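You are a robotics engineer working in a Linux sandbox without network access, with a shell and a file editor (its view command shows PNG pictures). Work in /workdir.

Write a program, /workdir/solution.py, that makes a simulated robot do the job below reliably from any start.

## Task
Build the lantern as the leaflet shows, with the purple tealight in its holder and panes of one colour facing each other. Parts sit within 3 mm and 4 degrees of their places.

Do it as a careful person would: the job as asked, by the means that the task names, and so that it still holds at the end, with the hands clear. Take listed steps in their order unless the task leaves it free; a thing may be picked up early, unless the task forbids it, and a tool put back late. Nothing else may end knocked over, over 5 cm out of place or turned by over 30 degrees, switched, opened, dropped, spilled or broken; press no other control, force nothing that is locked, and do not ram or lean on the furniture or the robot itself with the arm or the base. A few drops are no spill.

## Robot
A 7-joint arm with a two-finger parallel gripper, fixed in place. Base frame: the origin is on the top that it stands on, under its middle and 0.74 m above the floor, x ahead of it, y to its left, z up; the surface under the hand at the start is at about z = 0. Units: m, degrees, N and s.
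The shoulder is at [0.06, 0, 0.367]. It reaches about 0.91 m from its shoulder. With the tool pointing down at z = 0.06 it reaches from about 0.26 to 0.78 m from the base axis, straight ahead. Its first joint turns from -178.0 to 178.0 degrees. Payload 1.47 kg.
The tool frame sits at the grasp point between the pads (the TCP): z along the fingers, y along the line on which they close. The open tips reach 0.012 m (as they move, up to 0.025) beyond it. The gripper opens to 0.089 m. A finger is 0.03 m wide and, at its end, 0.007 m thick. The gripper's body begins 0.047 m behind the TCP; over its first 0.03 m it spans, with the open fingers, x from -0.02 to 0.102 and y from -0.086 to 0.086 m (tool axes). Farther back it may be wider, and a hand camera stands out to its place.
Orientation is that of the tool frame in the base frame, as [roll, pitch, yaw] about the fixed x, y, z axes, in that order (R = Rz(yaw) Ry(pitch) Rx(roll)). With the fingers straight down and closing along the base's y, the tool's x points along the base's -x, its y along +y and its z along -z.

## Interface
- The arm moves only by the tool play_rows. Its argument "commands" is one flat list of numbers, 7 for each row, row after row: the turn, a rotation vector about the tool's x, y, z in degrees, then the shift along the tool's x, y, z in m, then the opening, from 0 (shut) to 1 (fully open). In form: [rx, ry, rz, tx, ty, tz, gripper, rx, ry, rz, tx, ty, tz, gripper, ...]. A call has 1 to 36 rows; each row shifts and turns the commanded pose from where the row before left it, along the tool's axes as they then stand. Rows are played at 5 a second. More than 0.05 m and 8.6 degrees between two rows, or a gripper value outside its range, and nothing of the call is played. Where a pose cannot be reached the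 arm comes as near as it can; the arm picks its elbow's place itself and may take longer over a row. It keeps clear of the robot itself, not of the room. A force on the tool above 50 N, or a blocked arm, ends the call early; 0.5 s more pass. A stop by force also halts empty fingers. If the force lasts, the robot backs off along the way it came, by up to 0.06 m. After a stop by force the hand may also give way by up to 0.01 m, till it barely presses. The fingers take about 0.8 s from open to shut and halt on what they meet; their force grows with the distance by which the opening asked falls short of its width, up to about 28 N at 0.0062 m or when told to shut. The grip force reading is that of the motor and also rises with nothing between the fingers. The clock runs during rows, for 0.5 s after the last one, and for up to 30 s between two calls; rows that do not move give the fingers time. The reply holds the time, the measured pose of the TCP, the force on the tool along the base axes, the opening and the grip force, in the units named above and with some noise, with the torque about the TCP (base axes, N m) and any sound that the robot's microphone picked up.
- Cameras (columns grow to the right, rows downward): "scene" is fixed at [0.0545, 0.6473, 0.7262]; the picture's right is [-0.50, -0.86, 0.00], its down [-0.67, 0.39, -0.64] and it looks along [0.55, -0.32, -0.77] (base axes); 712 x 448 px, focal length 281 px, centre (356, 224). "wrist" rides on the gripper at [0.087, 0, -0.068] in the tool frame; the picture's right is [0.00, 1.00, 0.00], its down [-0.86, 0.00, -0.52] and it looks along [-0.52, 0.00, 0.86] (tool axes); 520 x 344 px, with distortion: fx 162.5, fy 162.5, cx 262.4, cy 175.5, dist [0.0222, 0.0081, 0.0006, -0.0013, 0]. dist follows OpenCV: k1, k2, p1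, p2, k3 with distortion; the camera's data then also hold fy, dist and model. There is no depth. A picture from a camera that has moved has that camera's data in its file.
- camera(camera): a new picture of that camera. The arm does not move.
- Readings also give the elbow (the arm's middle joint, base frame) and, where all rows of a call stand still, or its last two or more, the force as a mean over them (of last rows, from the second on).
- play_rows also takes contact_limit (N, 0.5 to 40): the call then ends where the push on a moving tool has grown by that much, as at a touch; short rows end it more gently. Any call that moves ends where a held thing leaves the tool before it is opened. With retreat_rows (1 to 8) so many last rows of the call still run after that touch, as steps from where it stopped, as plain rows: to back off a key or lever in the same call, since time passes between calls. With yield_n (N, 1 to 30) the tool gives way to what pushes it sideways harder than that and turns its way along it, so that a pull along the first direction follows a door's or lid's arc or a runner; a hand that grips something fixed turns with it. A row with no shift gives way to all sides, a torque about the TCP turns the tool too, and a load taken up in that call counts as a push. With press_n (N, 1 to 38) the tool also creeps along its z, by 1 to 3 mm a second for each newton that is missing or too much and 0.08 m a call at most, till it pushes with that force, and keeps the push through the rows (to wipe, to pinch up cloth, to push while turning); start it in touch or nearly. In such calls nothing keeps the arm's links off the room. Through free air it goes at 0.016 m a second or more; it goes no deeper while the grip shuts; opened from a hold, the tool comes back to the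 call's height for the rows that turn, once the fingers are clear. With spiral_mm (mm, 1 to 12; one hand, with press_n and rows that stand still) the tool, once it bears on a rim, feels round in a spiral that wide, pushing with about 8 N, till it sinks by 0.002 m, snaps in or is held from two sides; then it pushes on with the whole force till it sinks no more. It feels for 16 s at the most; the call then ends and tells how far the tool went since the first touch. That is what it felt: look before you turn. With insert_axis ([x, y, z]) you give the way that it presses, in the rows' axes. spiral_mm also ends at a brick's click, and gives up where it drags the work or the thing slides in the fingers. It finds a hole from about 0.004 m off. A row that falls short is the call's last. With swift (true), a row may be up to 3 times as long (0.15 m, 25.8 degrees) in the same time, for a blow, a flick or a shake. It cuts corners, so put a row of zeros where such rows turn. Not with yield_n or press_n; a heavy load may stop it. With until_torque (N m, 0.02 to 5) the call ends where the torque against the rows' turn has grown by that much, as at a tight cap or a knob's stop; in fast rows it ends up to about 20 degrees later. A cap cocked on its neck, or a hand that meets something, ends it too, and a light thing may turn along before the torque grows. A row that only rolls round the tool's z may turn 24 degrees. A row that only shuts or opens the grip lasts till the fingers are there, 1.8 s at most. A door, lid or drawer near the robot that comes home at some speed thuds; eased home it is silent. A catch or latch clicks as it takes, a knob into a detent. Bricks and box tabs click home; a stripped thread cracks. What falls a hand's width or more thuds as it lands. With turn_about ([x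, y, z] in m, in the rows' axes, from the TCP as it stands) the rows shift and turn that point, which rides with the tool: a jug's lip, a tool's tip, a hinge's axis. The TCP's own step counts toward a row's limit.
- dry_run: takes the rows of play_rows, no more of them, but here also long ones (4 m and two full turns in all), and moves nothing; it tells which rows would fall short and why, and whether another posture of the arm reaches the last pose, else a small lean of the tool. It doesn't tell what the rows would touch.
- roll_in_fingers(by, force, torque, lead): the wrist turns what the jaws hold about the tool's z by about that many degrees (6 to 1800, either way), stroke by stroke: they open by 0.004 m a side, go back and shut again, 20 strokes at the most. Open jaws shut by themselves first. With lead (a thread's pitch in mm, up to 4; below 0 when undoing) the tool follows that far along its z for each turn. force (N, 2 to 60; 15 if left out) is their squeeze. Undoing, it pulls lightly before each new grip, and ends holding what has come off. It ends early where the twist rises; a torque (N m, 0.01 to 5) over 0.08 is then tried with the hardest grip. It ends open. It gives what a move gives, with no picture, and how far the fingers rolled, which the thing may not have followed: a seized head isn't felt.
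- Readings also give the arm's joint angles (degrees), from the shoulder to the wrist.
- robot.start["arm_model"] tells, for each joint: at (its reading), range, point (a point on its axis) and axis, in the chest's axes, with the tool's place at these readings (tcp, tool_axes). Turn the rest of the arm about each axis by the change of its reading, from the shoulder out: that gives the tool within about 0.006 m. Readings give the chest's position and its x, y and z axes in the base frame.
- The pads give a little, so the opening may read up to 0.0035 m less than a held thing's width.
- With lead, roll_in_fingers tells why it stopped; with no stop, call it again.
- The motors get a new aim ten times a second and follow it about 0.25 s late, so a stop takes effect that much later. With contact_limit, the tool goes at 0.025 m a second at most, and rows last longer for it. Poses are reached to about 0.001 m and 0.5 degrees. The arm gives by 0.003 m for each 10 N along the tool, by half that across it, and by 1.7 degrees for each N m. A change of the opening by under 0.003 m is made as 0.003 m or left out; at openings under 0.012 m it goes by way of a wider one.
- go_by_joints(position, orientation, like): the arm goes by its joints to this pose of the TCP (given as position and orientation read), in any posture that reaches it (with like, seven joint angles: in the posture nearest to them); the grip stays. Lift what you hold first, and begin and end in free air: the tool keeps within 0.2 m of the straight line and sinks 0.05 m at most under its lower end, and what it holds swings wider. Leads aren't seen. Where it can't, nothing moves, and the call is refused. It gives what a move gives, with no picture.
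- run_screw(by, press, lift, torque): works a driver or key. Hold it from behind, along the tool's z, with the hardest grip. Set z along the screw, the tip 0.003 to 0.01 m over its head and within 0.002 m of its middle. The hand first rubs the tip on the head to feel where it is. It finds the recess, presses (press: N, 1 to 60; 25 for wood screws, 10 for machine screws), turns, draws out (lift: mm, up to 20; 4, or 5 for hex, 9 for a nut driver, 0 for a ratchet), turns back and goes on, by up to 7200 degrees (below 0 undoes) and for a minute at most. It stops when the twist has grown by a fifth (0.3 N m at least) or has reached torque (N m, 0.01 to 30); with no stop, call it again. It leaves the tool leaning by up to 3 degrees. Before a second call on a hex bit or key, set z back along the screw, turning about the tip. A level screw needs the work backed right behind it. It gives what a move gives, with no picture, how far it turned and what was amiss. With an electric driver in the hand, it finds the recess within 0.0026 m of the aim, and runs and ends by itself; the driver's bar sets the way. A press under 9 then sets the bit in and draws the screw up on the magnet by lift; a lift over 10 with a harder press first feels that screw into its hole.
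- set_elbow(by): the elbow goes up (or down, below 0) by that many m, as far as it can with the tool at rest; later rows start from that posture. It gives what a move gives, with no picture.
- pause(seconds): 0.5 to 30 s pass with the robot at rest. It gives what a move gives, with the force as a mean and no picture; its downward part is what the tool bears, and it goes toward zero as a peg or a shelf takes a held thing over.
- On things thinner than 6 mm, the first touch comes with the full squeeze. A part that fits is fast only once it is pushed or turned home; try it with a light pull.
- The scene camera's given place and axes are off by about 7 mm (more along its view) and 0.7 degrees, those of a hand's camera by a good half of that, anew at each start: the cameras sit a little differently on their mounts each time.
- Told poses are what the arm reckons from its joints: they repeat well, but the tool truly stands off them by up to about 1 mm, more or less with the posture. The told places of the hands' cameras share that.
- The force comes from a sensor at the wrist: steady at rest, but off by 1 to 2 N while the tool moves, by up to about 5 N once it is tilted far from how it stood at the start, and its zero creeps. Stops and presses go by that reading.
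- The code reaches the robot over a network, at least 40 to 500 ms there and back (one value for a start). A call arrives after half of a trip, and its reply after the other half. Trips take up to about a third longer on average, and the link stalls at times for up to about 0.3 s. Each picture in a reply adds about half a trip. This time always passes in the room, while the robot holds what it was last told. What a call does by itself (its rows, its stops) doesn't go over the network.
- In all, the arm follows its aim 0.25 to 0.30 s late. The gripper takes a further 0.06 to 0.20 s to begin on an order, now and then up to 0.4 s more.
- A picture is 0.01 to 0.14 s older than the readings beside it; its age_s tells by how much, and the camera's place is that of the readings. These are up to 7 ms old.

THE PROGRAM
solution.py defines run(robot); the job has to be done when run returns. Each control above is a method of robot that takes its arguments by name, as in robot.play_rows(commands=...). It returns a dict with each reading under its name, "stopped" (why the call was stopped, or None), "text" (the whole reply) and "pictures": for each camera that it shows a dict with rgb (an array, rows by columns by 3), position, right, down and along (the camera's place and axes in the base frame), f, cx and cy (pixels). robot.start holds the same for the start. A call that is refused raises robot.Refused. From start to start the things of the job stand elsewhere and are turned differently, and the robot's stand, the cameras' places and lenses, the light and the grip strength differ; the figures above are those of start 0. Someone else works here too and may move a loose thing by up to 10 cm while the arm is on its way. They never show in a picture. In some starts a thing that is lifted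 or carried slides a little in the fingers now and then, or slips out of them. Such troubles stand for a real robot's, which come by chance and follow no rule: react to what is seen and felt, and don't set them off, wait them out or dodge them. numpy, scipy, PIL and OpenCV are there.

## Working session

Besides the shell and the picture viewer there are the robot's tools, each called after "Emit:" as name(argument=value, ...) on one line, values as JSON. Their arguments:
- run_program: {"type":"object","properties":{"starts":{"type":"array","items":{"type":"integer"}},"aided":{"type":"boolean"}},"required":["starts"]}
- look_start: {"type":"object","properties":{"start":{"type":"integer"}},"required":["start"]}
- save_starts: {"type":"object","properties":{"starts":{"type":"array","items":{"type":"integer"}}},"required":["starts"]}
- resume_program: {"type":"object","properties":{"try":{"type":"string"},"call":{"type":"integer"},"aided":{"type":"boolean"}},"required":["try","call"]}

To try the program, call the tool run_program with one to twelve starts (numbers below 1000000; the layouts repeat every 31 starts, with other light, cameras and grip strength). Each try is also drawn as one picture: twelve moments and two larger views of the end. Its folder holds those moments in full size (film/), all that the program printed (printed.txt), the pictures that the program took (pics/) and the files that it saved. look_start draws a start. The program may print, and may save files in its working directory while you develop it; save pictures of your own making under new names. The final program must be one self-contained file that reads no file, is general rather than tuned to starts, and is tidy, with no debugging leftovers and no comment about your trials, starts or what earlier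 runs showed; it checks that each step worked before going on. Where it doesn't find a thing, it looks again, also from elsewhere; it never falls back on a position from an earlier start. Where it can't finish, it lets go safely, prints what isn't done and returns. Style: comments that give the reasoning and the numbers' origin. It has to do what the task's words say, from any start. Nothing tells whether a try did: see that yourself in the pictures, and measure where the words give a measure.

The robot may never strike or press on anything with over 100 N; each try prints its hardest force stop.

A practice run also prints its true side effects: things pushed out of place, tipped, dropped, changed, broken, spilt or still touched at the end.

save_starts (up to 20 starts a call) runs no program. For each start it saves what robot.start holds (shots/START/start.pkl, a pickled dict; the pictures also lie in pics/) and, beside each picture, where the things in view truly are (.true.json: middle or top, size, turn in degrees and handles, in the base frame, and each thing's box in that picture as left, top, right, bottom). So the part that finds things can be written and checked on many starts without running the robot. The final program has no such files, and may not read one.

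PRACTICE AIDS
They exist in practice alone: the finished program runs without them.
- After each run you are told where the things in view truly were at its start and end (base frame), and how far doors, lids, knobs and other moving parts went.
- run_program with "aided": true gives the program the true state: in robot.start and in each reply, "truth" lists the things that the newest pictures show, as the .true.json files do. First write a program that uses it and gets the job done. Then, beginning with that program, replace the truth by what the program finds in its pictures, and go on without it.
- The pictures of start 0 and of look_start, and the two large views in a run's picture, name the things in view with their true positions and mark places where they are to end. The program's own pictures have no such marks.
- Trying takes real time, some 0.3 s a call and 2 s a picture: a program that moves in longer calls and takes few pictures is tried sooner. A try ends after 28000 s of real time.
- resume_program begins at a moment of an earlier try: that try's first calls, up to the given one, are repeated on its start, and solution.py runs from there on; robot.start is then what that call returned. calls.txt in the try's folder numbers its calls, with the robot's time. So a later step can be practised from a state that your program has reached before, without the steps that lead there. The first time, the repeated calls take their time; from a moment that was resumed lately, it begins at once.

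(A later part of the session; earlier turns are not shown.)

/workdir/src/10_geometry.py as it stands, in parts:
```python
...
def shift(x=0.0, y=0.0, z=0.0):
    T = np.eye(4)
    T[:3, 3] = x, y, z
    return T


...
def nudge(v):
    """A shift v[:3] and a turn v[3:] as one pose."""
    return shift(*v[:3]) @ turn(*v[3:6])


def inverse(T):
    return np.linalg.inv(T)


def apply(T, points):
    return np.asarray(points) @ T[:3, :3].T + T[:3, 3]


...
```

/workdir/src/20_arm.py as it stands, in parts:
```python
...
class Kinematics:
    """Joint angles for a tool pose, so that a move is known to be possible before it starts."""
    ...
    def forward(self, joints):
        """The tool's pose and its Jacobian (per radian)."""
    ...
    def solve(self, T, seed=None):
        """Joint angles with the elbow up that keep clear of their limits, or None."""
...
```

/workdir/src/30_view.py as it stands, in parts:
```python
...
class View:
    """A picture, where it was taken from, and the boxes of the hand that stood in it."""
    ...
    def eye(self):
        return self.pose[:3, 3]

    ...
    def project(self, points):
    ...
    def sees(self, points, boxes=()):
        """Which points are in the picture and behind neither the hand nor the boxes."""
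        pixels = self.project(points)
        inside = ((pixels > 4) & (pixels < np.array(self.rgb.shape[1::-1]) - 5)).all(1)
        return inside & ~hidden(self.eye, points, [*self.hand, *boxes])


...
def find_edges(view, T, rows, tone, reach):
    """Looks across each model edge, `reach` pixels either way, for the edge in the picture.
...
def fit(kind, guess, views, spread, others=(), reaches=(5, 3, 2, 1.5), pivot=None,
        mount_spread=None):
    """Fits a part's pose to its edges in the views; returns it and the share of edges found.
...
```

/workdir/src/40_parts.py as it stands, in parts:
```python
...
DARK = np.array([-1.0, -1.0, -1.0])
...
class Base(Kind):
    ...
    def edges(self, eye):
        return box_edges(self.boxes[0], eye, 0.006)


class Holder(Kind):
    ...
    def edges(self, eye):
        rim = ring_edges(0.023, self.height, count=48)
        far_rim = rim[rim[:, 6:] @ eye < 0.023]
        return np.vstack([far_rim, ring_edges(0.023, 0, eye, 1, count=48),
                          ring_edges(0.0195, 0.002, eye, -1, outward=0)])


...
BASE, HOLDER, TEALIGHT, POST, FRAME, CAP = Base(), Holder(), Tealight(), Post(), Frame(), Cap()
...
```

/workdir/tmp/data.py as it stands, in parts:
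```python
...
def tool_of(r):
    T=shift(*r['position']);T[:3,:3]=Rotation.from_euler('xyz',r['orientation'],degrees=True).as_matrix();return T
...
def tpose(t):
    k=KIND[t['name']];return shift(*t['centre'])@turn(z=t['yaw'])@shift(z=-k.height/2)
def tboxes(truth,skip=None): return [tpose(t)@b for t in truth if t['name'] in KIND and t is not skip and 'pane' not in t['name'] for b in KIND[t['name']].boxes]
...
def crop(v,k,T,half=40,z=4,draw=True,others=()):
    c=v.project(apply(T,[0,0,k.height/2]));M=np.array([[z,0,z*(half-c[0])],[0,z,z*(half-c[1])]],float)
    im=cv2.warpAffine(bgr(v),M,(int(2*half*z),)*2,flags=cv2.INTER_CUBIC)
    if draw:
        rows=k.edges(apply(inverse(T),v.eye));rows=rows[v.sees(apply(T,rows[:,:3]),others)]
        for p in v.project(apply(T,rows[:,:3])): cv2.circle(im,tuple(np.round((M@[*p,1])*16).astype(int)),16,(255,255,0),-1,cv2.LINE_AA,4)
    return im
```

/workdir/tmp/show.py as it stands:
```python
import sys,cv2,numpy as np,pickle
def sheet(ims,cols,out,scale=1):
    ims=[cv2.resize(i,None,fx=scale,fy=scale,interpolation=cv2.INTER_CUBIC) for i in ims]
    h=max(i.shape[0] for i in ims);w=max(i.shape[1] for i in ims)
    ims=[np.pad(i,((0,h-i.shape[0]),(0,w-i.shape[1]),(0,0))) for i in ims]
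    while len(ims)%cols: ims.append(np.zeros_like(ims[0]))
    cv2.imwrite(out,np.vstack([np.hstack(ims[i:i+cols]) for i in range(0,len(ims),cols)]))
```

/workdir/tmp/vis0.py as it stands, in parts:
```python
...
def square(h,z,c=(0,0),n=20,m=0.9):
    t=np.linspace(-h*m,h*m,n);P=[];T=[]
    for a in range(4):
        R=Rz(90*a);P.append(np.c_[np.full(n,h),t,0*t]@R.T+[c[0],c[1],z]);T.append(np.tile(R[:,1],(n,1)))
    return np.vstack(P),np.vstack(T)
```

```bash
cd /workdir; cat $(ls -d runs/* | tail -1)/notes.txt
```

```text
20 calibrated [1.8 3.2 0.9] [-0.2 0.2 -0.0] 0.74
29 inspected holder [341.6 590.6 18.3] 7.01 0.71 1 3
29 grip cost 6.63 lean 10.00
35 above [-0.0 -0.2 -1.0] 0.58
42 gripped 46.00 [-0.0 -0.0 0.4] [0.0 0.5 0.1] [-0.7 0.2 0.1] 27.80
44 in hand: bottom off [0.3 0.1 0.7] [-0.0 0.5 0.0] 0.45
49 in hand: bottom off [-0.1 0.1 0.5] [-0.0 0.5 0.0] 0.55
49 base moved [-0.2 0.6 0.0] -0.12 0.82
51 entry error [-0.2 -0.2 8.7]
52 inserted stopped in row 8: the force on the tool changed by as much as was asked; the commanded pose now lies on the row's line, as far along as the tool got height 26.76 off [0.3 0.1 4.7] [-0.8 0.3 -0.3]
62 base moved [0.4 -1.2 -0.0] 0.04 0.72
62   is holder [0.7 2.3 20.4] top [0.8 2.1 34.4] 0.00 0.78
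71 inspected tealight [249.8 555.9 16.5] 0.74 0.99 1 3
71 grip cost 1.23 lean 0.00
75 above [0.3 -0.5 -0.7] 0.94
78 gripped 36.80 [0.2 0.1 -0.0] [0.1 0.1 0.0] [0.1 -0.4 0.6] 28.10
80 in hand: bottom off [-0.3 -0.2 1.1] [-0.0 1.2 0.0] 0.72
85 in hand: bottom off [-0.4 -0.3 1.2] [-0.0 1.6 0.0] 0.54
85 base moved [-0.4 1.1 0.0] -0.02 1.00
88 entry error [0.1 0.3 17.2]
89 inserted stopped in row 15: the force on the tool changed by as much as was asked; the commanded pose now lies on the row's line, as far along as the tool got height 29.50 off [-0.1 0.5 5.5] [-0.4 -0.2 0.5]
98 base moved [0.4 -0.2 -0.0] 0.08 0.75
98   is tealight [0.4 1.6 27.0] top [0.4 1.7 42.0] -15.00 0.96
104 inspected post [372.0 457.1 75.7] 0.31 0.94 0.07 2
104 grip cost 0.32 lean 0.00
108 above [1.0 -0.6 -1.1] 0.77
119 gripped 16.00 [-0.5 0.5 0.2] [0.0 -0.1 -0.0] [-0.1 -0.7 0.1] 27.70
121 in hand: bottom off [-3.5 0.1 0.9] [0.1 -1.4 -0.0] 0.86
125 in hand: bottom off [0.4 0.0 1.0] [0.0 0.8 -0.0] 0.91
125 base moved [-0.3 0.1 -0.0] -0.16 0.83
133 entry error [0.2 -0.3 19.5]
134 inserted stopped in row 25: the force on the tool changed by as much as was asked; the commanded pose now lies on the row's line, as far along as the tool got height 9.93 off [0.6 0.0 -2.1] [-0.3 -0.7 0.8]
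142 base moved [-0.5 0.1 -0.0] 0.11 0.94
142   is post [-46.2 46.6 10.3] top [-47.3 47.0 140.3] -1.25 0.89
150 inspected post [380.1 510.9 76.3] 0.12 0.98 0.45 2
150 grip cost 0.33 lean 0.00
154 above [0.6 -0.3 -1.6] 0.91
157 gripped 16.40 [0.1 0.3 0.1] [-0.1 -0.0 0.2] [0.1 -0.4 0.5] 28.40
159 in hand: bottom off [-1.9 -0.6 1.6] [0.3 0.1 -0.0] 0.84
164 in hand: bottom off [-1.2 -0.2 1.2] [0.2 0.2 -0.0] 0.84
164 base moved [1.4 0.0 0.0] -0.04 0.79
169 entry error [0.1 -0.1 19.0]
170 inserted stopped in row 23: the force on the tool changed by as much as was asked; the commanded pose now lies on the row's line, as far along as the tool got height 10.33 off [-0.3 -0.3 -1.7] [-0.3 -0.5 0.8]
182 base moved [-0.7 0.4 0.0] -0.02 0.84
182   is post [-46.9 48.2 10.5] top [-46.1 46.9 140.5] 1.00 0.88
182   is post [46.7 45.5 10.3] top [46.1 46.7 140.3] -0.76 0.87
190 inspected post [386.8 564.7 75.9] 0.10 0.92 0.09 2
190 grip cost 0.60 lean 0.00
194 above [0.7 -1.1 -0.8] 0.84
197 gripped 16.00 [0.1 0.1 0.5] [-0.1 0.2 0.1] [-0.2 -0.7 0.0] 28.00
199 in hand: bottom off [1.3 0.2 1.7] [-0.1 1.6 0.0] 0.91
204 in hand: bottom off [-3.2 -0.5 0.5] [0.3 -1.0 -0.0] 0.55
204 base moved [-0.3 -0.6 0.0] 0.04 0.80
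206 entry error [-0.1 -0.2 18.8]
207 inserted stopped in row 25: the force on the tool changed by as much as was asked; the commanded pose now lies on the row's line, as far along as the tool got height 10.10 off [0.4 0.2 -1.9] [-0.2 -0.5 0.9]
215 base moved [-0.1 -0.2 -0.0] 0.06 0.67
215   is post [-45.1 47.5 10.3] top [-46.5 46.3 140.3] -1.96 0.90
215   is post [47.1 47.3 10.2] top [47.8 49.0 140.2] -1.56 0.94
215   is post [-46.1 -46.0 10.6] top [-47.0 -45.8 140.6] 0.06 0.66
222 inspected post [394.2 617.7 75.5] 0.16 0.96 0.46 2
222 grip cost 2.92 lean 10.00
227 above [-0.3 1.3 -0.6] 0.82
230 gripped 16.00 [0.0 0.1 0.4] [0.2 0.0 -0.1] [-0.1 -0.1 0.7] 27.70
232 in hand: bottom off [0.9 -0.1 0.0] [-0.0 1.1 -0.0] 0.84
237 in hand: bottom off [-3.5 0.7 1.9] [-0.1 -0.9 0.0] 0.86
237 base moved [1.3 0.2 0.0] -0.20 0.92
245 entry error [0.2 0.2 19.4]
246 inserted stopped in row 25: the force on the tool changed by as much as was asked; the commanded pose now lies on the row's line, as far along as the tool got height 9.73 off [0.7 0.3 -2.3] [-0.5 -0.3 0.3]
256 base moved [-0.4 -0.0 -0.0] 0.29 0.80
256   is post [-46.0 47.1 10.1] top [-46.2 45.8 140.1] -1.38 0.92
256   is post [47.4 47.0 10.2] top [47.1 48.1 140.2] -1.98 0.95
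256   is post [-45.4 -47.9 10.8] top [-46.3 -45.7 140.8] 0.37 0.74
256   is post [46.7 -46.5 10.5] top [45.2 -46.0 140.5] -0.28 0.76
262 inspected orange pane [367.0 106.1 61.0] 1.61 0.84 1 2
262 grip cost 2.12 lean 0.00
265 above [-0.6 -0.5 0.1] 0.54
269 gripped 3.20 [0.0 -0.3 0.0] [0.0 0.2 0.2] [0.2 -1.2 0.4] 25.50
271 in hand: bottom off [1.0 -0.0 0.4] [0.2 0.4 -0.1] 0.26
274 in hand: bottom off [-0.2 0.1 0.1] [-0.3 -0.6 -0.1] 0.52
274 base moved [0.7 0.6 -0.0] 0.15 0.71
274 tops [46.2 0.2 114.1] [-47.1 -2.1 114.2] [46.3 91.7 114.8] [-45.2 92.0 114.5]
277 entry error [-0.2 0.0 121.3]
281 inserted stopped in row 17: the force on the tool changed by as much as was asked; the commanded pose now lies on the row's line, as far along as the tool got height 25.75 off [0.2 -0.8 -0.3] [-0.8 -0.6 0.2]
289 base moved [-1.3 -0.0 -0.0] -0.32 0.87
289   is post [-45.8 45.2 9.9] top [-46.6 46.6 139.9] -2.59 0.91
289   is post [46.0 45.7 9.7] top [46.4 46.9 139.7] -2.51 0.75
289   is post [-46.2 -47.0 9.5] top [-46.7 -45.8 139.5] 1.75 0.69
289   is post [46.1 -46.4 9.9] top [45.9 -46.0 139.9] 1.42 0.97
289   is orange pane [-0.6 46.0 26.8] top [0.7 47.9 131.8] -0.64 0.65
295 inspected orange pane [366.5 52.2 61.6] 1.63 0.77 1 2
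295 grip cost 2.10 lean 0.00
298 above [-0.2 -0.3 0.0] 0.51
309 gripped 3.20 [-0.3 -0.2 -0.1] [-0.0 0.1 0.0] [0.0 -1.4 0.2] 25.00
311 in hand: bottom off [0.9 0.1 0.4] [0.3 0.3 -0.1] 0.25
314 in hand: bottom off [0.8 -0.0 -0.1] [-0.2 0.1 -0.2] 0.42
314 base moved [1.0 -0.1 0.0] 0.09 0.86
314 tops [46.6 -92.6 113.9] [-46.4 -92.9 113.7] [46.7 -0.2 113.5] [-45.9 0.0 113.9]
318 entry error [-0.1 0.2 121.1]
322 inserted stopped in row 16: the force on the tool changed by as much as was asked; the commanded pose now lies on the row's line, as far along as the tool got height 25.88 off [0.0 0.4 -0.1] [-0.6 -0.8 0.3]
334 base moved [-1.1 -0.3 -0.0] -0.07 0.85
334   is post [-46.0 47.2 10.0] top [-46.8 46.3 140.0] 0.12 0.85
334   is post [46.4 47.7 8.1] top [46.4 46.9 138.1] -2.75 0.60
334   is post [-46.4 -46.0 9.5] top [-50.5 -46.5 139.4] 1.60 0.79
334   is post [46.3 -46.9 10.2] top [46.1 -45.7 140.2] -0.50 0.87
334   is orange pane [-0.7 -46.6 27.2] top [0.9 -45.2 132.1] -0.38 0.49
342 inspected green pane [364.7 -1.2 61.3] 1.10 0.64 1 2
342 grip cost 2.31 lean 0.00
345 above [0.6 -0.0 0.0] 0.56
349 gripped 3.20 [-0.1 -0.2 -0.4] [-0.0 0.2 0.1] [0.2 -1.4 -0.1] 24.40
351 in hand: bottom off [1.4 0.3 0.2] [0.0 0.8 0.0] 0.60
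354 in hand: bottom off [-1.3 2.8 0.3] [-0.1 -0.3 0.1] 0.41
354 base moved [-0.3 0.7 0.0] 0.05 0.72
354 tops [-46.3 -0.8 114.0] [-46.9 92.4 112.1] [46.5 -4.5 113.4] [45.7 92.1 114.2]
357 entry error [0.0 -0.2 120.7]
358 inserted stopped in row 12: the force on the tool changed by as much as was asked; the commanded pose now lies on the row's line, as far along as the tool got height 139.68 off [0.9 1.2 113.7] [0.1 -0.8 0.8]
367 base moved [-0.8 -1.4 -0.0] 0.01 0.74
367   is post [-46.1 47.2 10.0] top [-48.3 47.8 140.0] -1.06 0.72
367   is post [45.2 45.6 6.6] top [45.7 49.1 136.5] -4.56 0.67
367   is post [-46.5 -46.9 9.7] top [-51.7 -51.5 139.5] 1.16 0.84
367   is post [44.3 -46.6 10.0] top [45.3 -51.2 139.9] -1.58 0.81
367   is green pane [-46.0 -0.3 26.1] top [-48.9 -2.8 131.0] -0.53 0.37
376 inspected green pane [365.5 -55.2 64.1] 0.85 0.61 1 2
376 grip cost 1.06 lean 0.00
381 above [0.0 -1.8 -0.0] 0.08
391 gripped 3.20 [0.1 -0.0 -0.3] [0.0 0.2 0.1] [0.1 0.2 0.0] 24.60
393 in hand: bottom off [4.0 0.5 -0.2] [-0.0 1.4 0.1] 0.62
397 in hand: bottom off [0.8 0.2 0.2] [0.1 0.4 -0.0] 0.19
397 base moved [0.4 1.1 0.0] -0.14 0.79
397 tops [-47.8 -94.3 114.0] [-49.1 -0.3 110.5] [51.5 -97.7 113.5] [51.2 -0.7 113.9]
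399 entry error [-0.2 0.0 121.7]
403 inserted stopped in row 14: the force on the tool changed by as much as was asked; the commanded pose now lies on the row's line, as far along as the tool got height 28.67 off [0.3 0.1 2.7] [0.0 -0.7 0.9]
412 base moved [0.9 -1.1 -0.0] 0.15 0.81
412   is post [-46.8 45.9 8.9] top [-46.1 46.3 138.9] 0.18 0.76
412   is post [46.9 45.3 7.9] top [44.6 46.0 137.8] -5.11 0.64
412   is post [-46.1 -47.5 8.5] top [-48.5 -47.7 138.5] 2.36 0.89
412   is post [46.9 -48.1 9.3] top [46.5 -47.2 139.3] -4.96 0.92
412   is green pane [48.3 0.2 25.4] top [47.2 -0.2 130.3] 0.13 0.65
417 inspected top frame [241.4 26.3 21.5] 0.13 0.87 1 2
417 grip cost 1.26 lean 10.00
421 above [0.3 -0.0 0.1] 0.59
432 gripped 37.60 [-0.7 -0.4 0.0] [-0.2 -0.2 -0.2] [0.0 -0.1 0.9] 27.80
434 in hand: bottom off [1.0 -0.1 -0.6] [0.2 1.3 0.3] 0.58
437 in hand: bottom off [0.5 -0.3 -0.2] [0.3 1.2 0.5] 0.63
437 base moved [-0.0 0.6 -0.0] -0.02 0.91
437 tops [46.3 46.1 7.9] [46.0 -44.6 6.8] [-47.7 48.5 7.5] [-47.2 -46.5 8.3]
443 entry error [0.0 0.2 15.6]
444 inserted stopped in row 19: the force on the tool changed by as much as was asked; the commanded pose now lies on the row's line, as far along as the tool got height 131.24 off [0.6 -0.1 0.2] [-0.6 -0.3 0.0]
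453 base moved [-0.2 -0.6 -0.0] -0.23 0.84
453   is post [-46.6 47.7 8.9] top [-45.9 48.6 138.9] -0.06 0.46
453   is post [46.9 45.3 7.9] top [44.6 46.0 137.8] -5.11 0.00
453   is post [-45.3 -47.9 8.5] top [-48.7 -45.2 138.4] 2.27 0.69
453   is post [47.0 -46.6 9.3] top [45.7 -45.6 139.2] -5.09 0.64
453   is top frame [-0.8 0.5 131.2] top [-0.8 0.6 142.2] -0.54 0.65
465 inspected cap [227.1 657.9 31.7] 1.63 0.68 1 3
465 grip cost 0.68 lean 0.00
470 above [-1.0 -0.6 1.1] 0.77
474 gripped 19.20 [-0.3 -0.2 -0.6] [0.1 -0.2 -0.0] [0.1 -0.2 0.6] 28.30
476 in hand: bottom off [-1.2 0.4 0.6] [-0.0 -2.0 0.0] 0.55
480 in hand: bottom off [-0.4 0.2 -0.3] [-0.2 -0.7 -0.0] 0.50
480 base moved [0.4 0.7 -0.0] 0.23 0.67
490 entry error [1.0 0.4 13.7]
491 inserted stopped in row 16: the force on the tool changed by as much as was asked; the commanded pose now lies on the row's line, as far along as the tool got height 135.59 off [1.0 0.4 1.6] [0.2 0.2 -0.5]
501 base moved [-0.4 -0.0 -0.0] 0.09 0.92
501   is post [-46.6 47.9 8.9] top [-45.8 48.8 138.9] -0.08 0.06
501   is post [46.9 45.3 7.9] top [44.6 46.0 137.8] -5.11 0.00
501   is post [-44.9 -49.3 8.6] top [-48.8 -44.9 138.4] 2.08 0.62
501   is post [47.0 -46.4 9.3] top [45.6 -45.4 139.2] -5.08 0.72
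501   is cap [-0.1 0.4 135.0] top [-1.7 1.4 180.0] 0.02 0.66
```

View /workdir/runs/011_start15/film.png

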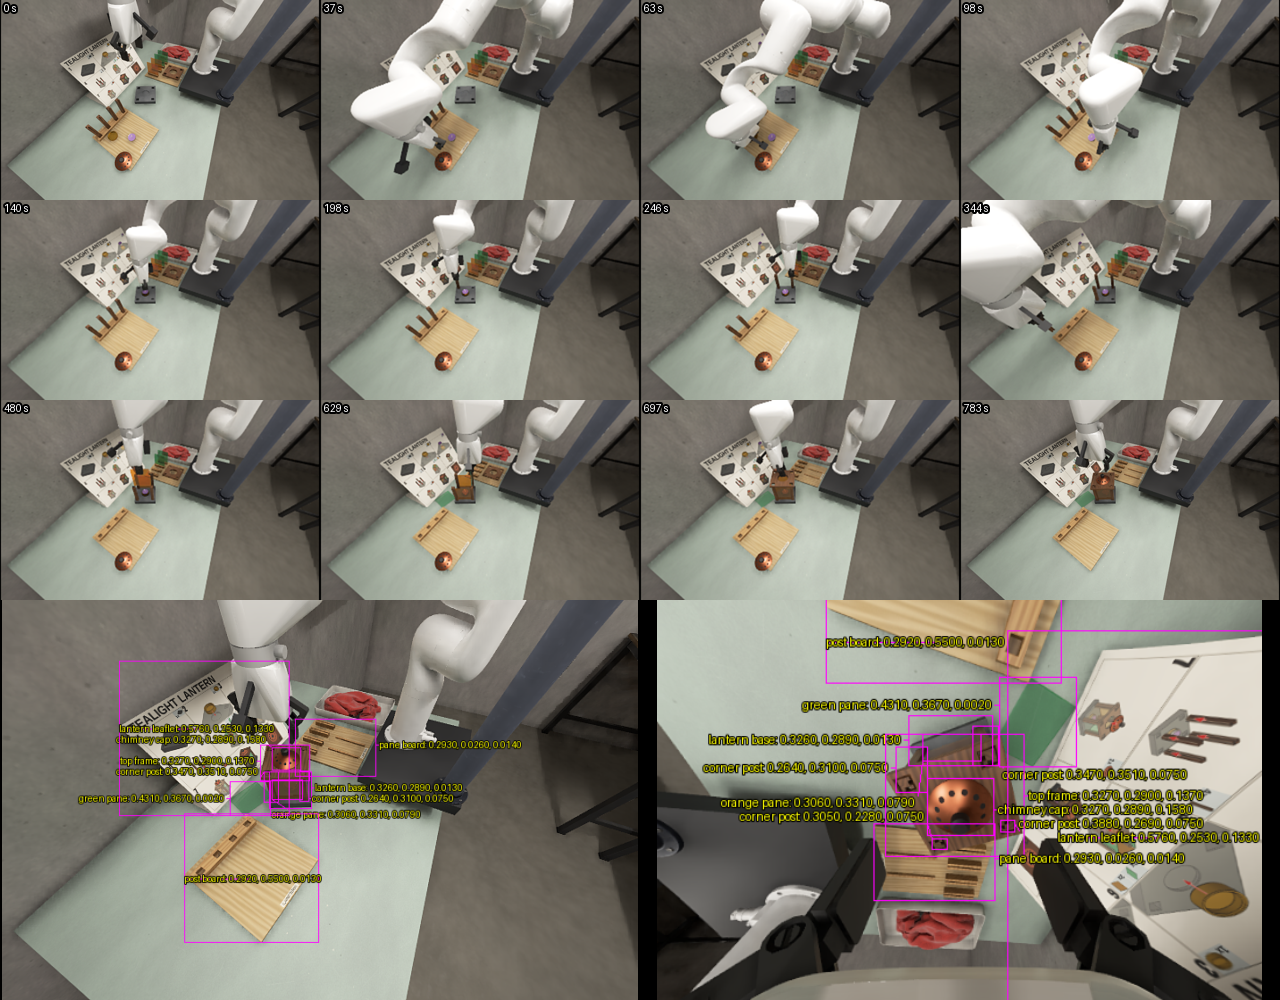

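```bash
cd /workdir && cat >> tmp/data.py <<'EOF'
def runlog(d,err=None):
    """views by call number, with the truth of each"""
    L=pickle.load(open(d+'/log.pkl','rb'));err=np.zeros(6) if err is None else err;V={}
    for i,(n,kw,r) in enumerate(L):
        if isinstance(r,str): continue
        if 'position' in r: last=r
        if n=='camera' and 'wrist' in r['pictures']:
            V[i]=View(r['pictures']['wrist'],tool_of(last),last['finger_gap'],err);V[i].truth=r.get('truth',[]);V[i].joints=np.array(last['joint angles'])
    return V,err,L
def named(v,n): return [t for t in v.truth if t['name'].endswith(n)]
EOF
cat > tmp/g1.py <<'EOF'
from data import *
V,err,L=runlog('runs/011_start15')
print(list(V))
for i in V:
    if 44<i<100 : print(i,[(t['name'][-6:],t['centre'],t['tilt'],t['foot_top_z']) for t in V[i].truth if t['name'][-6:] in('holder','alight')])
for i in (256,289,334,353,355,357,359,412):
    j=max(k for k in V if k<=i);print(j,[(t['centre'],t['yaw'],t['tilt']) for t in named(V[j],'post')])
t=named(V[20],'base')[0];T=tpose(t)
vs=[V[i] for i in V if 9<i<=20]
P,q=fit(BASE,T,vs,[0.01,0.01,0.0002,0.05,0.05,5],[],(10,6,4,3,2,1.5,1.5),None,[.003,.003,.007,.4,.4,.4]);print(err[:3]*1000,err[3:],(P-T)[:3,3]*1000,q)
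sheet([crop(v,BASE,P,90,2.5) for v in vs]+[crop(V[i],BASE,P,90,2.5) for i in (49,85,125,164)],4,'tmp/a.png')
EOF
python tmp/g1.py
```

```text
[4, 7, 10, 14, 16, 18, 20, 23, 26, 29, 35, 41, 44, 49, 51, 53, 59, 62, 66, 69, 71, 75, 77, 80, 85, 88, 90, 96, 98, 101, 104, 108, 118, 121, 125, 133, 135, 140, 142, 146, 150, 154, 156, 159, 164, 169, 171, 178, 182, 187, 190, 194, 196, 199, 204, 206, 208, 213, 215, 220, 222, 227, 229, 232, 237, 245, 247, 252, 256, 260, 262, 265, 268, 271, 274, 277, 282, 287, 289, 292, 295, 298, 308, 311, 314, 318, 323, 330, 334, 339, 342, 345, 348, 351, 354, 357, 359, 364, 367, 372, 376, 381, 390, 393, 397, 399, 404, 409, 412, 415, 417, 421, 431, 434, 437, 443, 445, 450, 453, 457, 461, 465, 470, 473, 476, 480, 490, 492, 497, 501]
49 [('holder', [0.326, 0.289, 0.056], 7, [0.045, 0.066]), ('alight', [0.25, 0.556, 0.017], 0, [0.009, 0.024])]
51 [('holder', [0.326, 0.29, 0.036], 7, [0.025, 0.046]), ('alight', [0.25, 0.556, 0.017], 0, [0.009, 0.024])]
53 [('holder', [0.326, 0.29, 0.031], 6, [0.021, 0.041]), ('alight', [0.25, 0.556, 0.017], 0, [0.009, 0.024])]
59 [('holder', [0.326, 0.289, 0.029], 0, [0.022, 0.036]), ('alight', [0.25, 0.556, 0.017], 0, [0.009, 0.024])]
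62 [('holder', [0.326, 0.289, 0.029], 0, [0.022, 0.036]), ('alight', [0.25, 0.556, 0.017], 0, [0.009, 0.024])]
66 [('holder', [0.326, 0.289, 0.029], 0, [0.022, 0.036]), ('alight', [0.25, 0.556, 0.017], 0, [0.009, 0.024])]
69 [('holder', [0.326, 0.289, 0.029], 0, [0.022, 0.036]), ('alight', [0.25, 0.556, 0.017], 0, [0.009, 0.024])]
71 [('holder', [0.326, 0.289, 0.029], 0, [0.022, 0.036]), ('alight', [0.25, 0.556, 0.017], 0, [0.009, 0.024])]
75 [('holder', [0.326, 0.289, 0.029], 0, [0.022, 0.036]), ('alight', [0.25, 0.556, 0.017], 0, [0.009, 0.024])]
77 [('holder', [0.326, 0.289, 0.029], 0, [0.022, 0.036]), ('alight', [0.25, 0.556, 0.017], 0, [0.009, 0.024])]
80 [('holder', [0.326, 0.289, 0.029], 0, [0.022, 0.036]), ('alight', [0.25, 0.556, 0.052], 0, [0.044, 0.059])]
85 [('holder', [0.326, 0.289, 0.029], 0, [0.022, 0.036]), ('alight', [0.326, 0.289, 0.068], 1, [0.06, 0.076])]
88 [('holder', [0.326, 0.289, 0.029], 0, [0.022, 0.036]), ('alight', [0.326, 0.288, 0.048], 1, [0.04, 0.056])]
90 [('holder', [0.326, 0.289, 0.029], 0, [0.022, 0.036]), ('alight', [0.326, 0.288, 0.037], 1, [0.029, 0.044])]
96 [('holder', [0.326, 0.289, 0.029], 0, [0.022, 0.036]), ('alight', [0.326, 0.288, 0.036], 0, [0.028, 0.043])]
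98 [('holder', [0.326, 0.289, 0.029], 0, [0.022, 0.036]), ('alight', [0.326, 0.288, 0.036], 0, [0.028, 0.043])]
256 [([0.264, 0.31, 0.075], -64.0, 0), ([0.346, 0.351, 0.075], -153.0, 0), ([0.306, 0.228, 0.075], 27.0, 0), ([0.387, 0.269, 0.075], 117.0, 0)]
289 [([0.264, 0.31, 0.075], -64.0, 0), ([0.346, 0.351, 0.075], -153.0, 0), ([0.306, 0.227, 0.075], 27.0, 0), ([0.388, 0.269, 0.075], 117.0, 0)]
334 [([0.264, 0.31, 0.075], -64.0, 0), ([0.348, 0.352, 0.075], -153.0, 2), ([0.306, 0.227, 0.075], 27.0, 0), ([0.388, 0.269, 0.075], 117.0, 0)]
351 [([0.264, 0.31, 0.075], -64.0, 0), ([0.348, 0.352, 0.075], -153.0, 2), ([0.306, 0.227, 0.075], 27.0, 0), ([0.388, 0.269, 0.075], 117.0, 0)]
354 [([0.264, 0.31, 0.075], -64.0, 0), ([0.348, 0.352, 0.075], -153.0, 2), ([0.306, 0.227, 0.075], 27.0, 0), ([0.388, 0.269, 0.075], 117.0, 0)]
357 [([0.264, 0.31, 0.075], -64.0, 0), ([0.348, 0.352, 0.075], -153.0, 2), ([0.306, 0.227, 0.075], 27.0, 0), ([0.388, 0.269, 0.075], 117.0, 0)]
359 [([0.264, 0.31, 0.075], -64.0, 0), ([0.348, 0.353, 0.075], -153.0, 3), ([0.306, 0.227, 0.075], 27.0, 0), ([0.388, 0.269, 0.075], 117.0, 0)]
412 [([0.264, 0.31, 0.075], -63.0, 0), ([0.347, 0.352, 0.075], -153.0, 1), ([0.305, 0.228, 0.075], 27.0, 0), ([0.388, 0.269, 0.075], 117.0, 0)]
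[1.79 3.24 0.88] [-0.21  0.19 -0.01] [-0.62  0.27 -0.01] 0.7420634920634921
```

View /workdir/tmp/a.png

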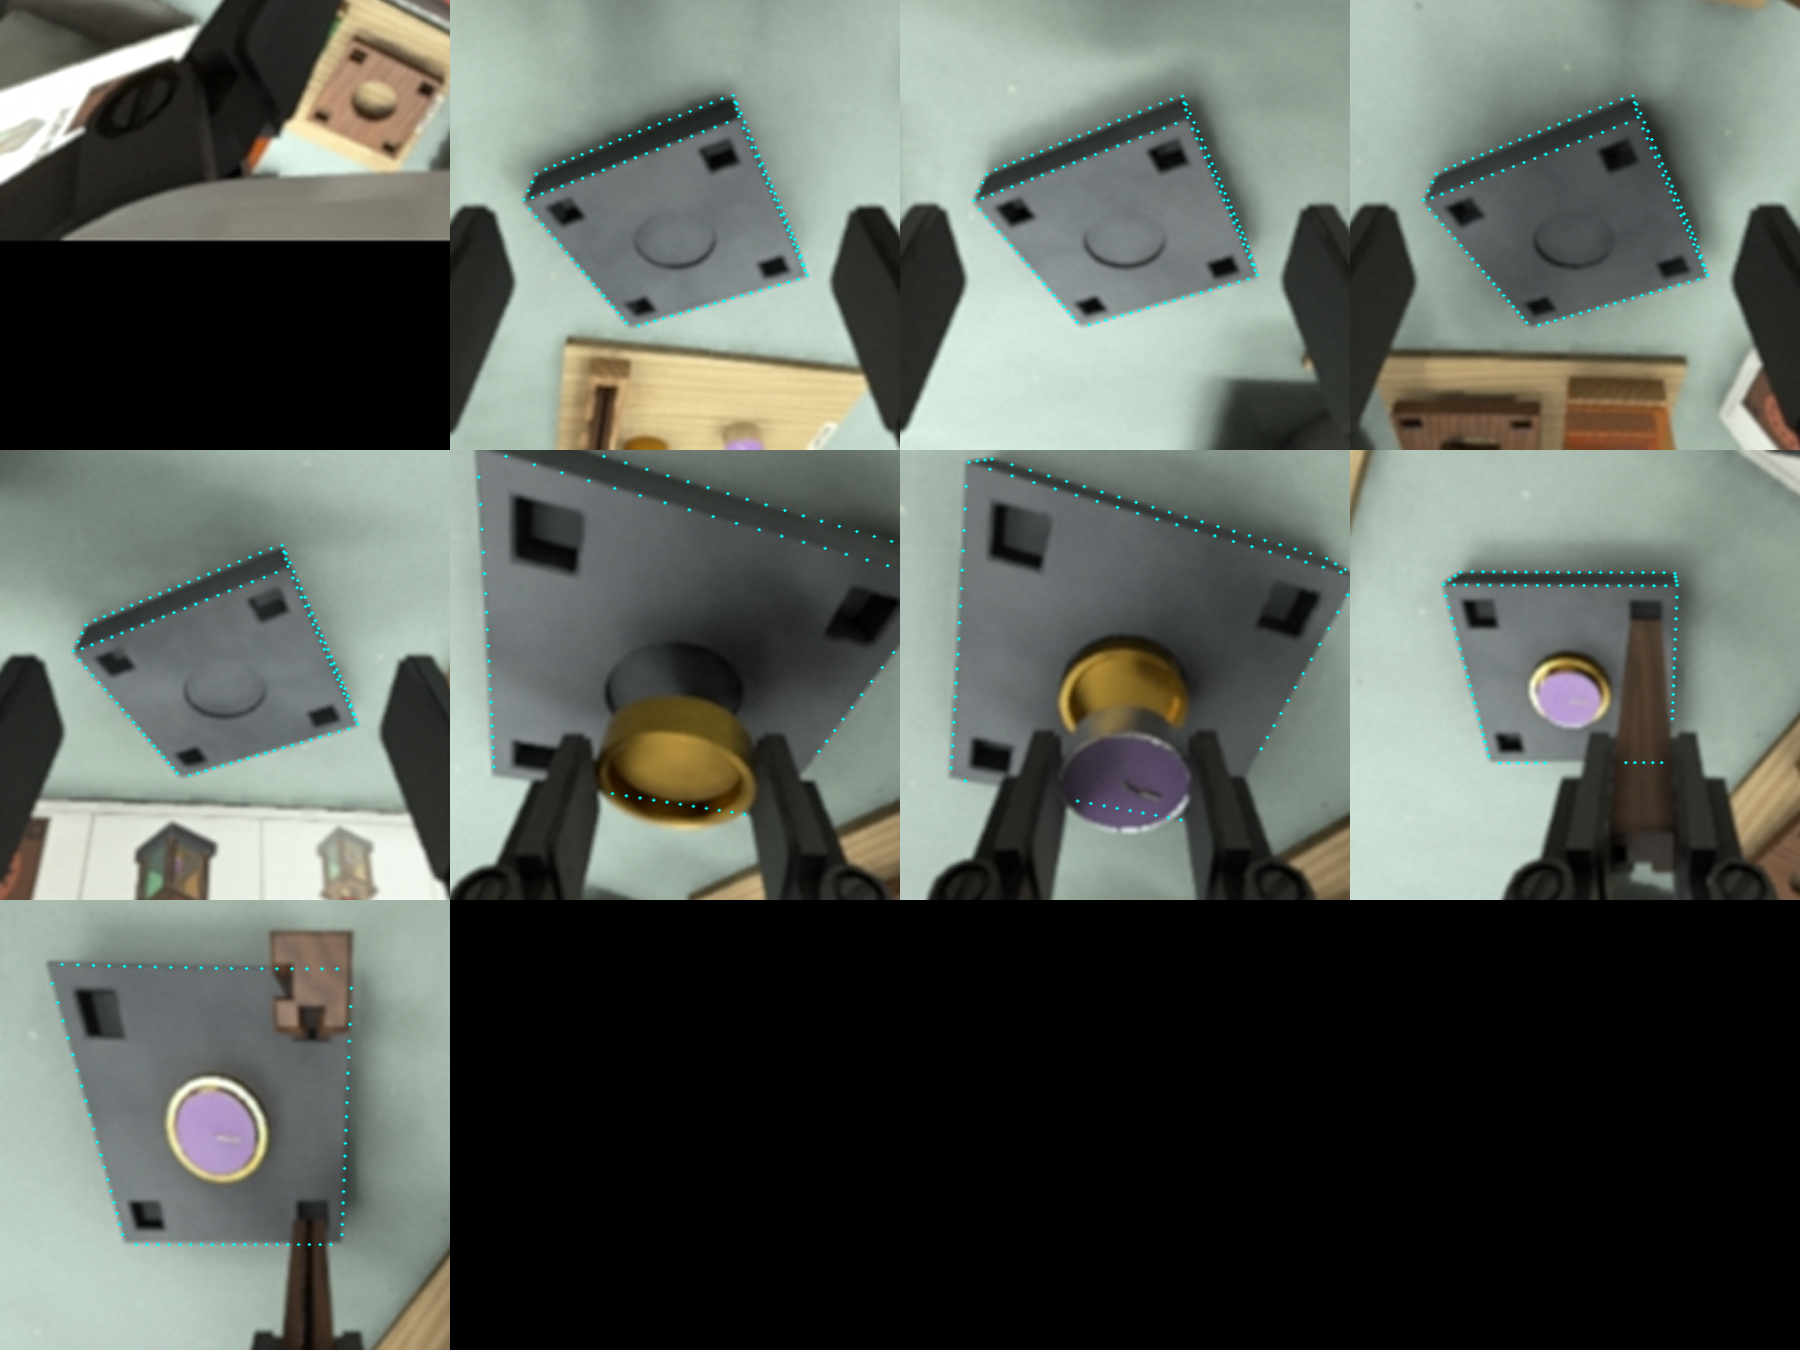

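```bash
cd /workdir && cat > tmp/g2.py <<'EOF'
from data import *
from scipy.optimize import least_squares
V,err,L=runlog(sys.argv[1] if len(sys.argv)>1 else 'runs/011_start15')
K=Kinematics(L[0][2])
t=named(V[20],'base')[0];T=tpose(t)
P,q=fit(BASE,T,[V[i] for i in V if 10<i<=20],[0.01,0.01,0.0002,0.05,0.05,5],[],(10,6,4,3,2,1.5,1.5),None,[.003,.003,.007,.4,.4,.4])
F=[]
for i,v in V.items():
    if i>260 or not named(v,'base'): continue
    if np.linalg.norm(v.eye-P[:3,3])>0.36: continue
    oth=tboxes([t for t in v.truth if 'base' not in t['name']])
    Q,q=fit(BASE,P,[v],[.003,.003,.002,.5,.5,1],oth)
    if q<0.5: continue
    rows=BASE.edges(apply(inverse(Q),v.eye));rows=rows[v.sees(apply(Q,rows[:,:3]),oth)]
    px,n,w=find_edges(v,Q,rows,DARK,1.5)
    typ=np.where(rows[:,6:].any(1),np.where(rows[:,2]>0.0259,0,np.where(rows[:,2]<1e-4,1,2)),3)
    F.append((i,v,rows,px,n,w,typ,v.told.copy()))
print(len(F))
def res(x,split=False):
    err[:]=x[:6]*[1e-3,1e-3,1e-3,1,1,1];B=P@nudge(x[6:12]*[1e-3,1e-3,1e-3,1,1,1]);o=[]
    for i,v,rows,px,n,w,typ,told in F:
        D=K.forward(v.joints+x[17:24])[0]@inverse(K.forward(v.joints)[0]);v.told=D@told
        p=rows[:,:3]*[1+x[12]/63,1+x[12]/63,1+x[13]/26]
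        e=((v.project(apply(B,p))-px)*n).sum(1)+np.r_[x[14:17],0][typ]
        o.append(e*np.sqrt(w)*((typ!=3)|CREASE))
    return o if split else np.concatenate(o)
CREASE=False
for name,free in (('mount+base',[0,1,2,3,4,5,6,7,11]),('+z',[0,1,2,3,4,5,6,7,8,11]),('+bias',[0,1,2,3,4,5,6,7,8,11,14,15,16]),('+size',[0,1,2,3,4,5,6,7,8,11,12,13,14,15,16]),('+joints',[0,1,2,3,4,5,6,7,8,9,10,11,14,15,16,18,19,20,21,22])):
    def full(y): x=np.zeros(24);x[free]=y;return x
    r=least_squares(lambda y:np.r_[res(full(y)),full(y)[17:]*2],np.zeros(len(free)),loss='cauchy',f_scale=0.3,diff_step=None,x_scale=1)
    x=full(r.x);o=res(x,True);print(name,'cost',round(r.cost,1),'mad',np.median(np.abs(np.concatenate(o)[np.concatenate(o)!=0])).round(3),x)
    B=P@nudge(x[6:12]*[1e-3,1e-3,1e-3,1,1,1]);offs=[]
    for (i,v,rows,px,n,w,typ,told),e in zip(F,o):
        J=np.column_stack([((v.project(apply(shift(*d)@B,rows[:,:3]))-v.project(apply(B,rows[:,:3])))*n).sum(1) for d in np.eye(3)[:2]*1e-3])*(np.sqrt(w)*(typ!=3))[:,None]
        ww=1/(1+(e/0.5)**2);offs.append(np.linalg.solve(J.T@(J*ww[:,None])+0.3*np.eye(2),J.T@(ww*e)))
    print('   per-view xy rms',np.sqrt(np.mean(np.square(offs),0)),np.abs(offs).max(0))
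EOF
python tmp/g2.py
```

```text
42
mount+base cost 101.9 mad 0.243 [ 2.14  2.8   1.71 -0.38  0.14 -0.08 -0.09  0.15  0.    0.    0.   -0.03  0.    0.    0.    0.    0.    0.    0.    0.    0.    0.    0.    0.  ]
   per-view xy rms [0.35 0.4 ] [0.73 0.99]
+z cost 100.6 mad 0.247 [ 2.09  1.82  2.98 -0.4   0.15 -0.08 -0.09  0.13 -1.59  0.    0.   -0.02  0.    0.    0.    0.    0.    0.    0.    0.    0.    0.    0.    0.  ]
   per-view xy rms [0.34 0.39] [0.7  0.99]
+bias cost 69.7 mad 0.181 [ 2.25  3.6   0.99 -0.32  0.1  -0.04 -0.28  0.11  1.11  0.    0.   -0.04  0.    0.   -0.07 -0.91 -0.46  0.    0.    0.    0.    0.    0.    0.  ]
   per-view xy rms [0.24 0.27] [0.71 0.88]
+size cost 53.5 mad 0.149 [ 2.01  2.83  2.41 -0.3   0.15 -0.06 -0.15  0.09  3.22  0.    0.   -0.04  0.02 -3.93 -0.02  0.01 -0.46  0.    0.    0.    0.    0.    0.    0.  ]
   per-view xy rms [0.15 0.16] [0.41 0.42]
+joints cost 68.5 mad 0.177 [ 2.34  3.78  0.91 -0.3   0.07 -0.06 -0.63 -0.03  1.18 -0.12 -0.07 -0.03  0.    0.   -0.03 -0.95 -0.46  0.    0.07  0.01 -0.12 -0.03  0.07  0.  ]
   per-view xy rms [0.23 0.28] [0.7  0.87]
```

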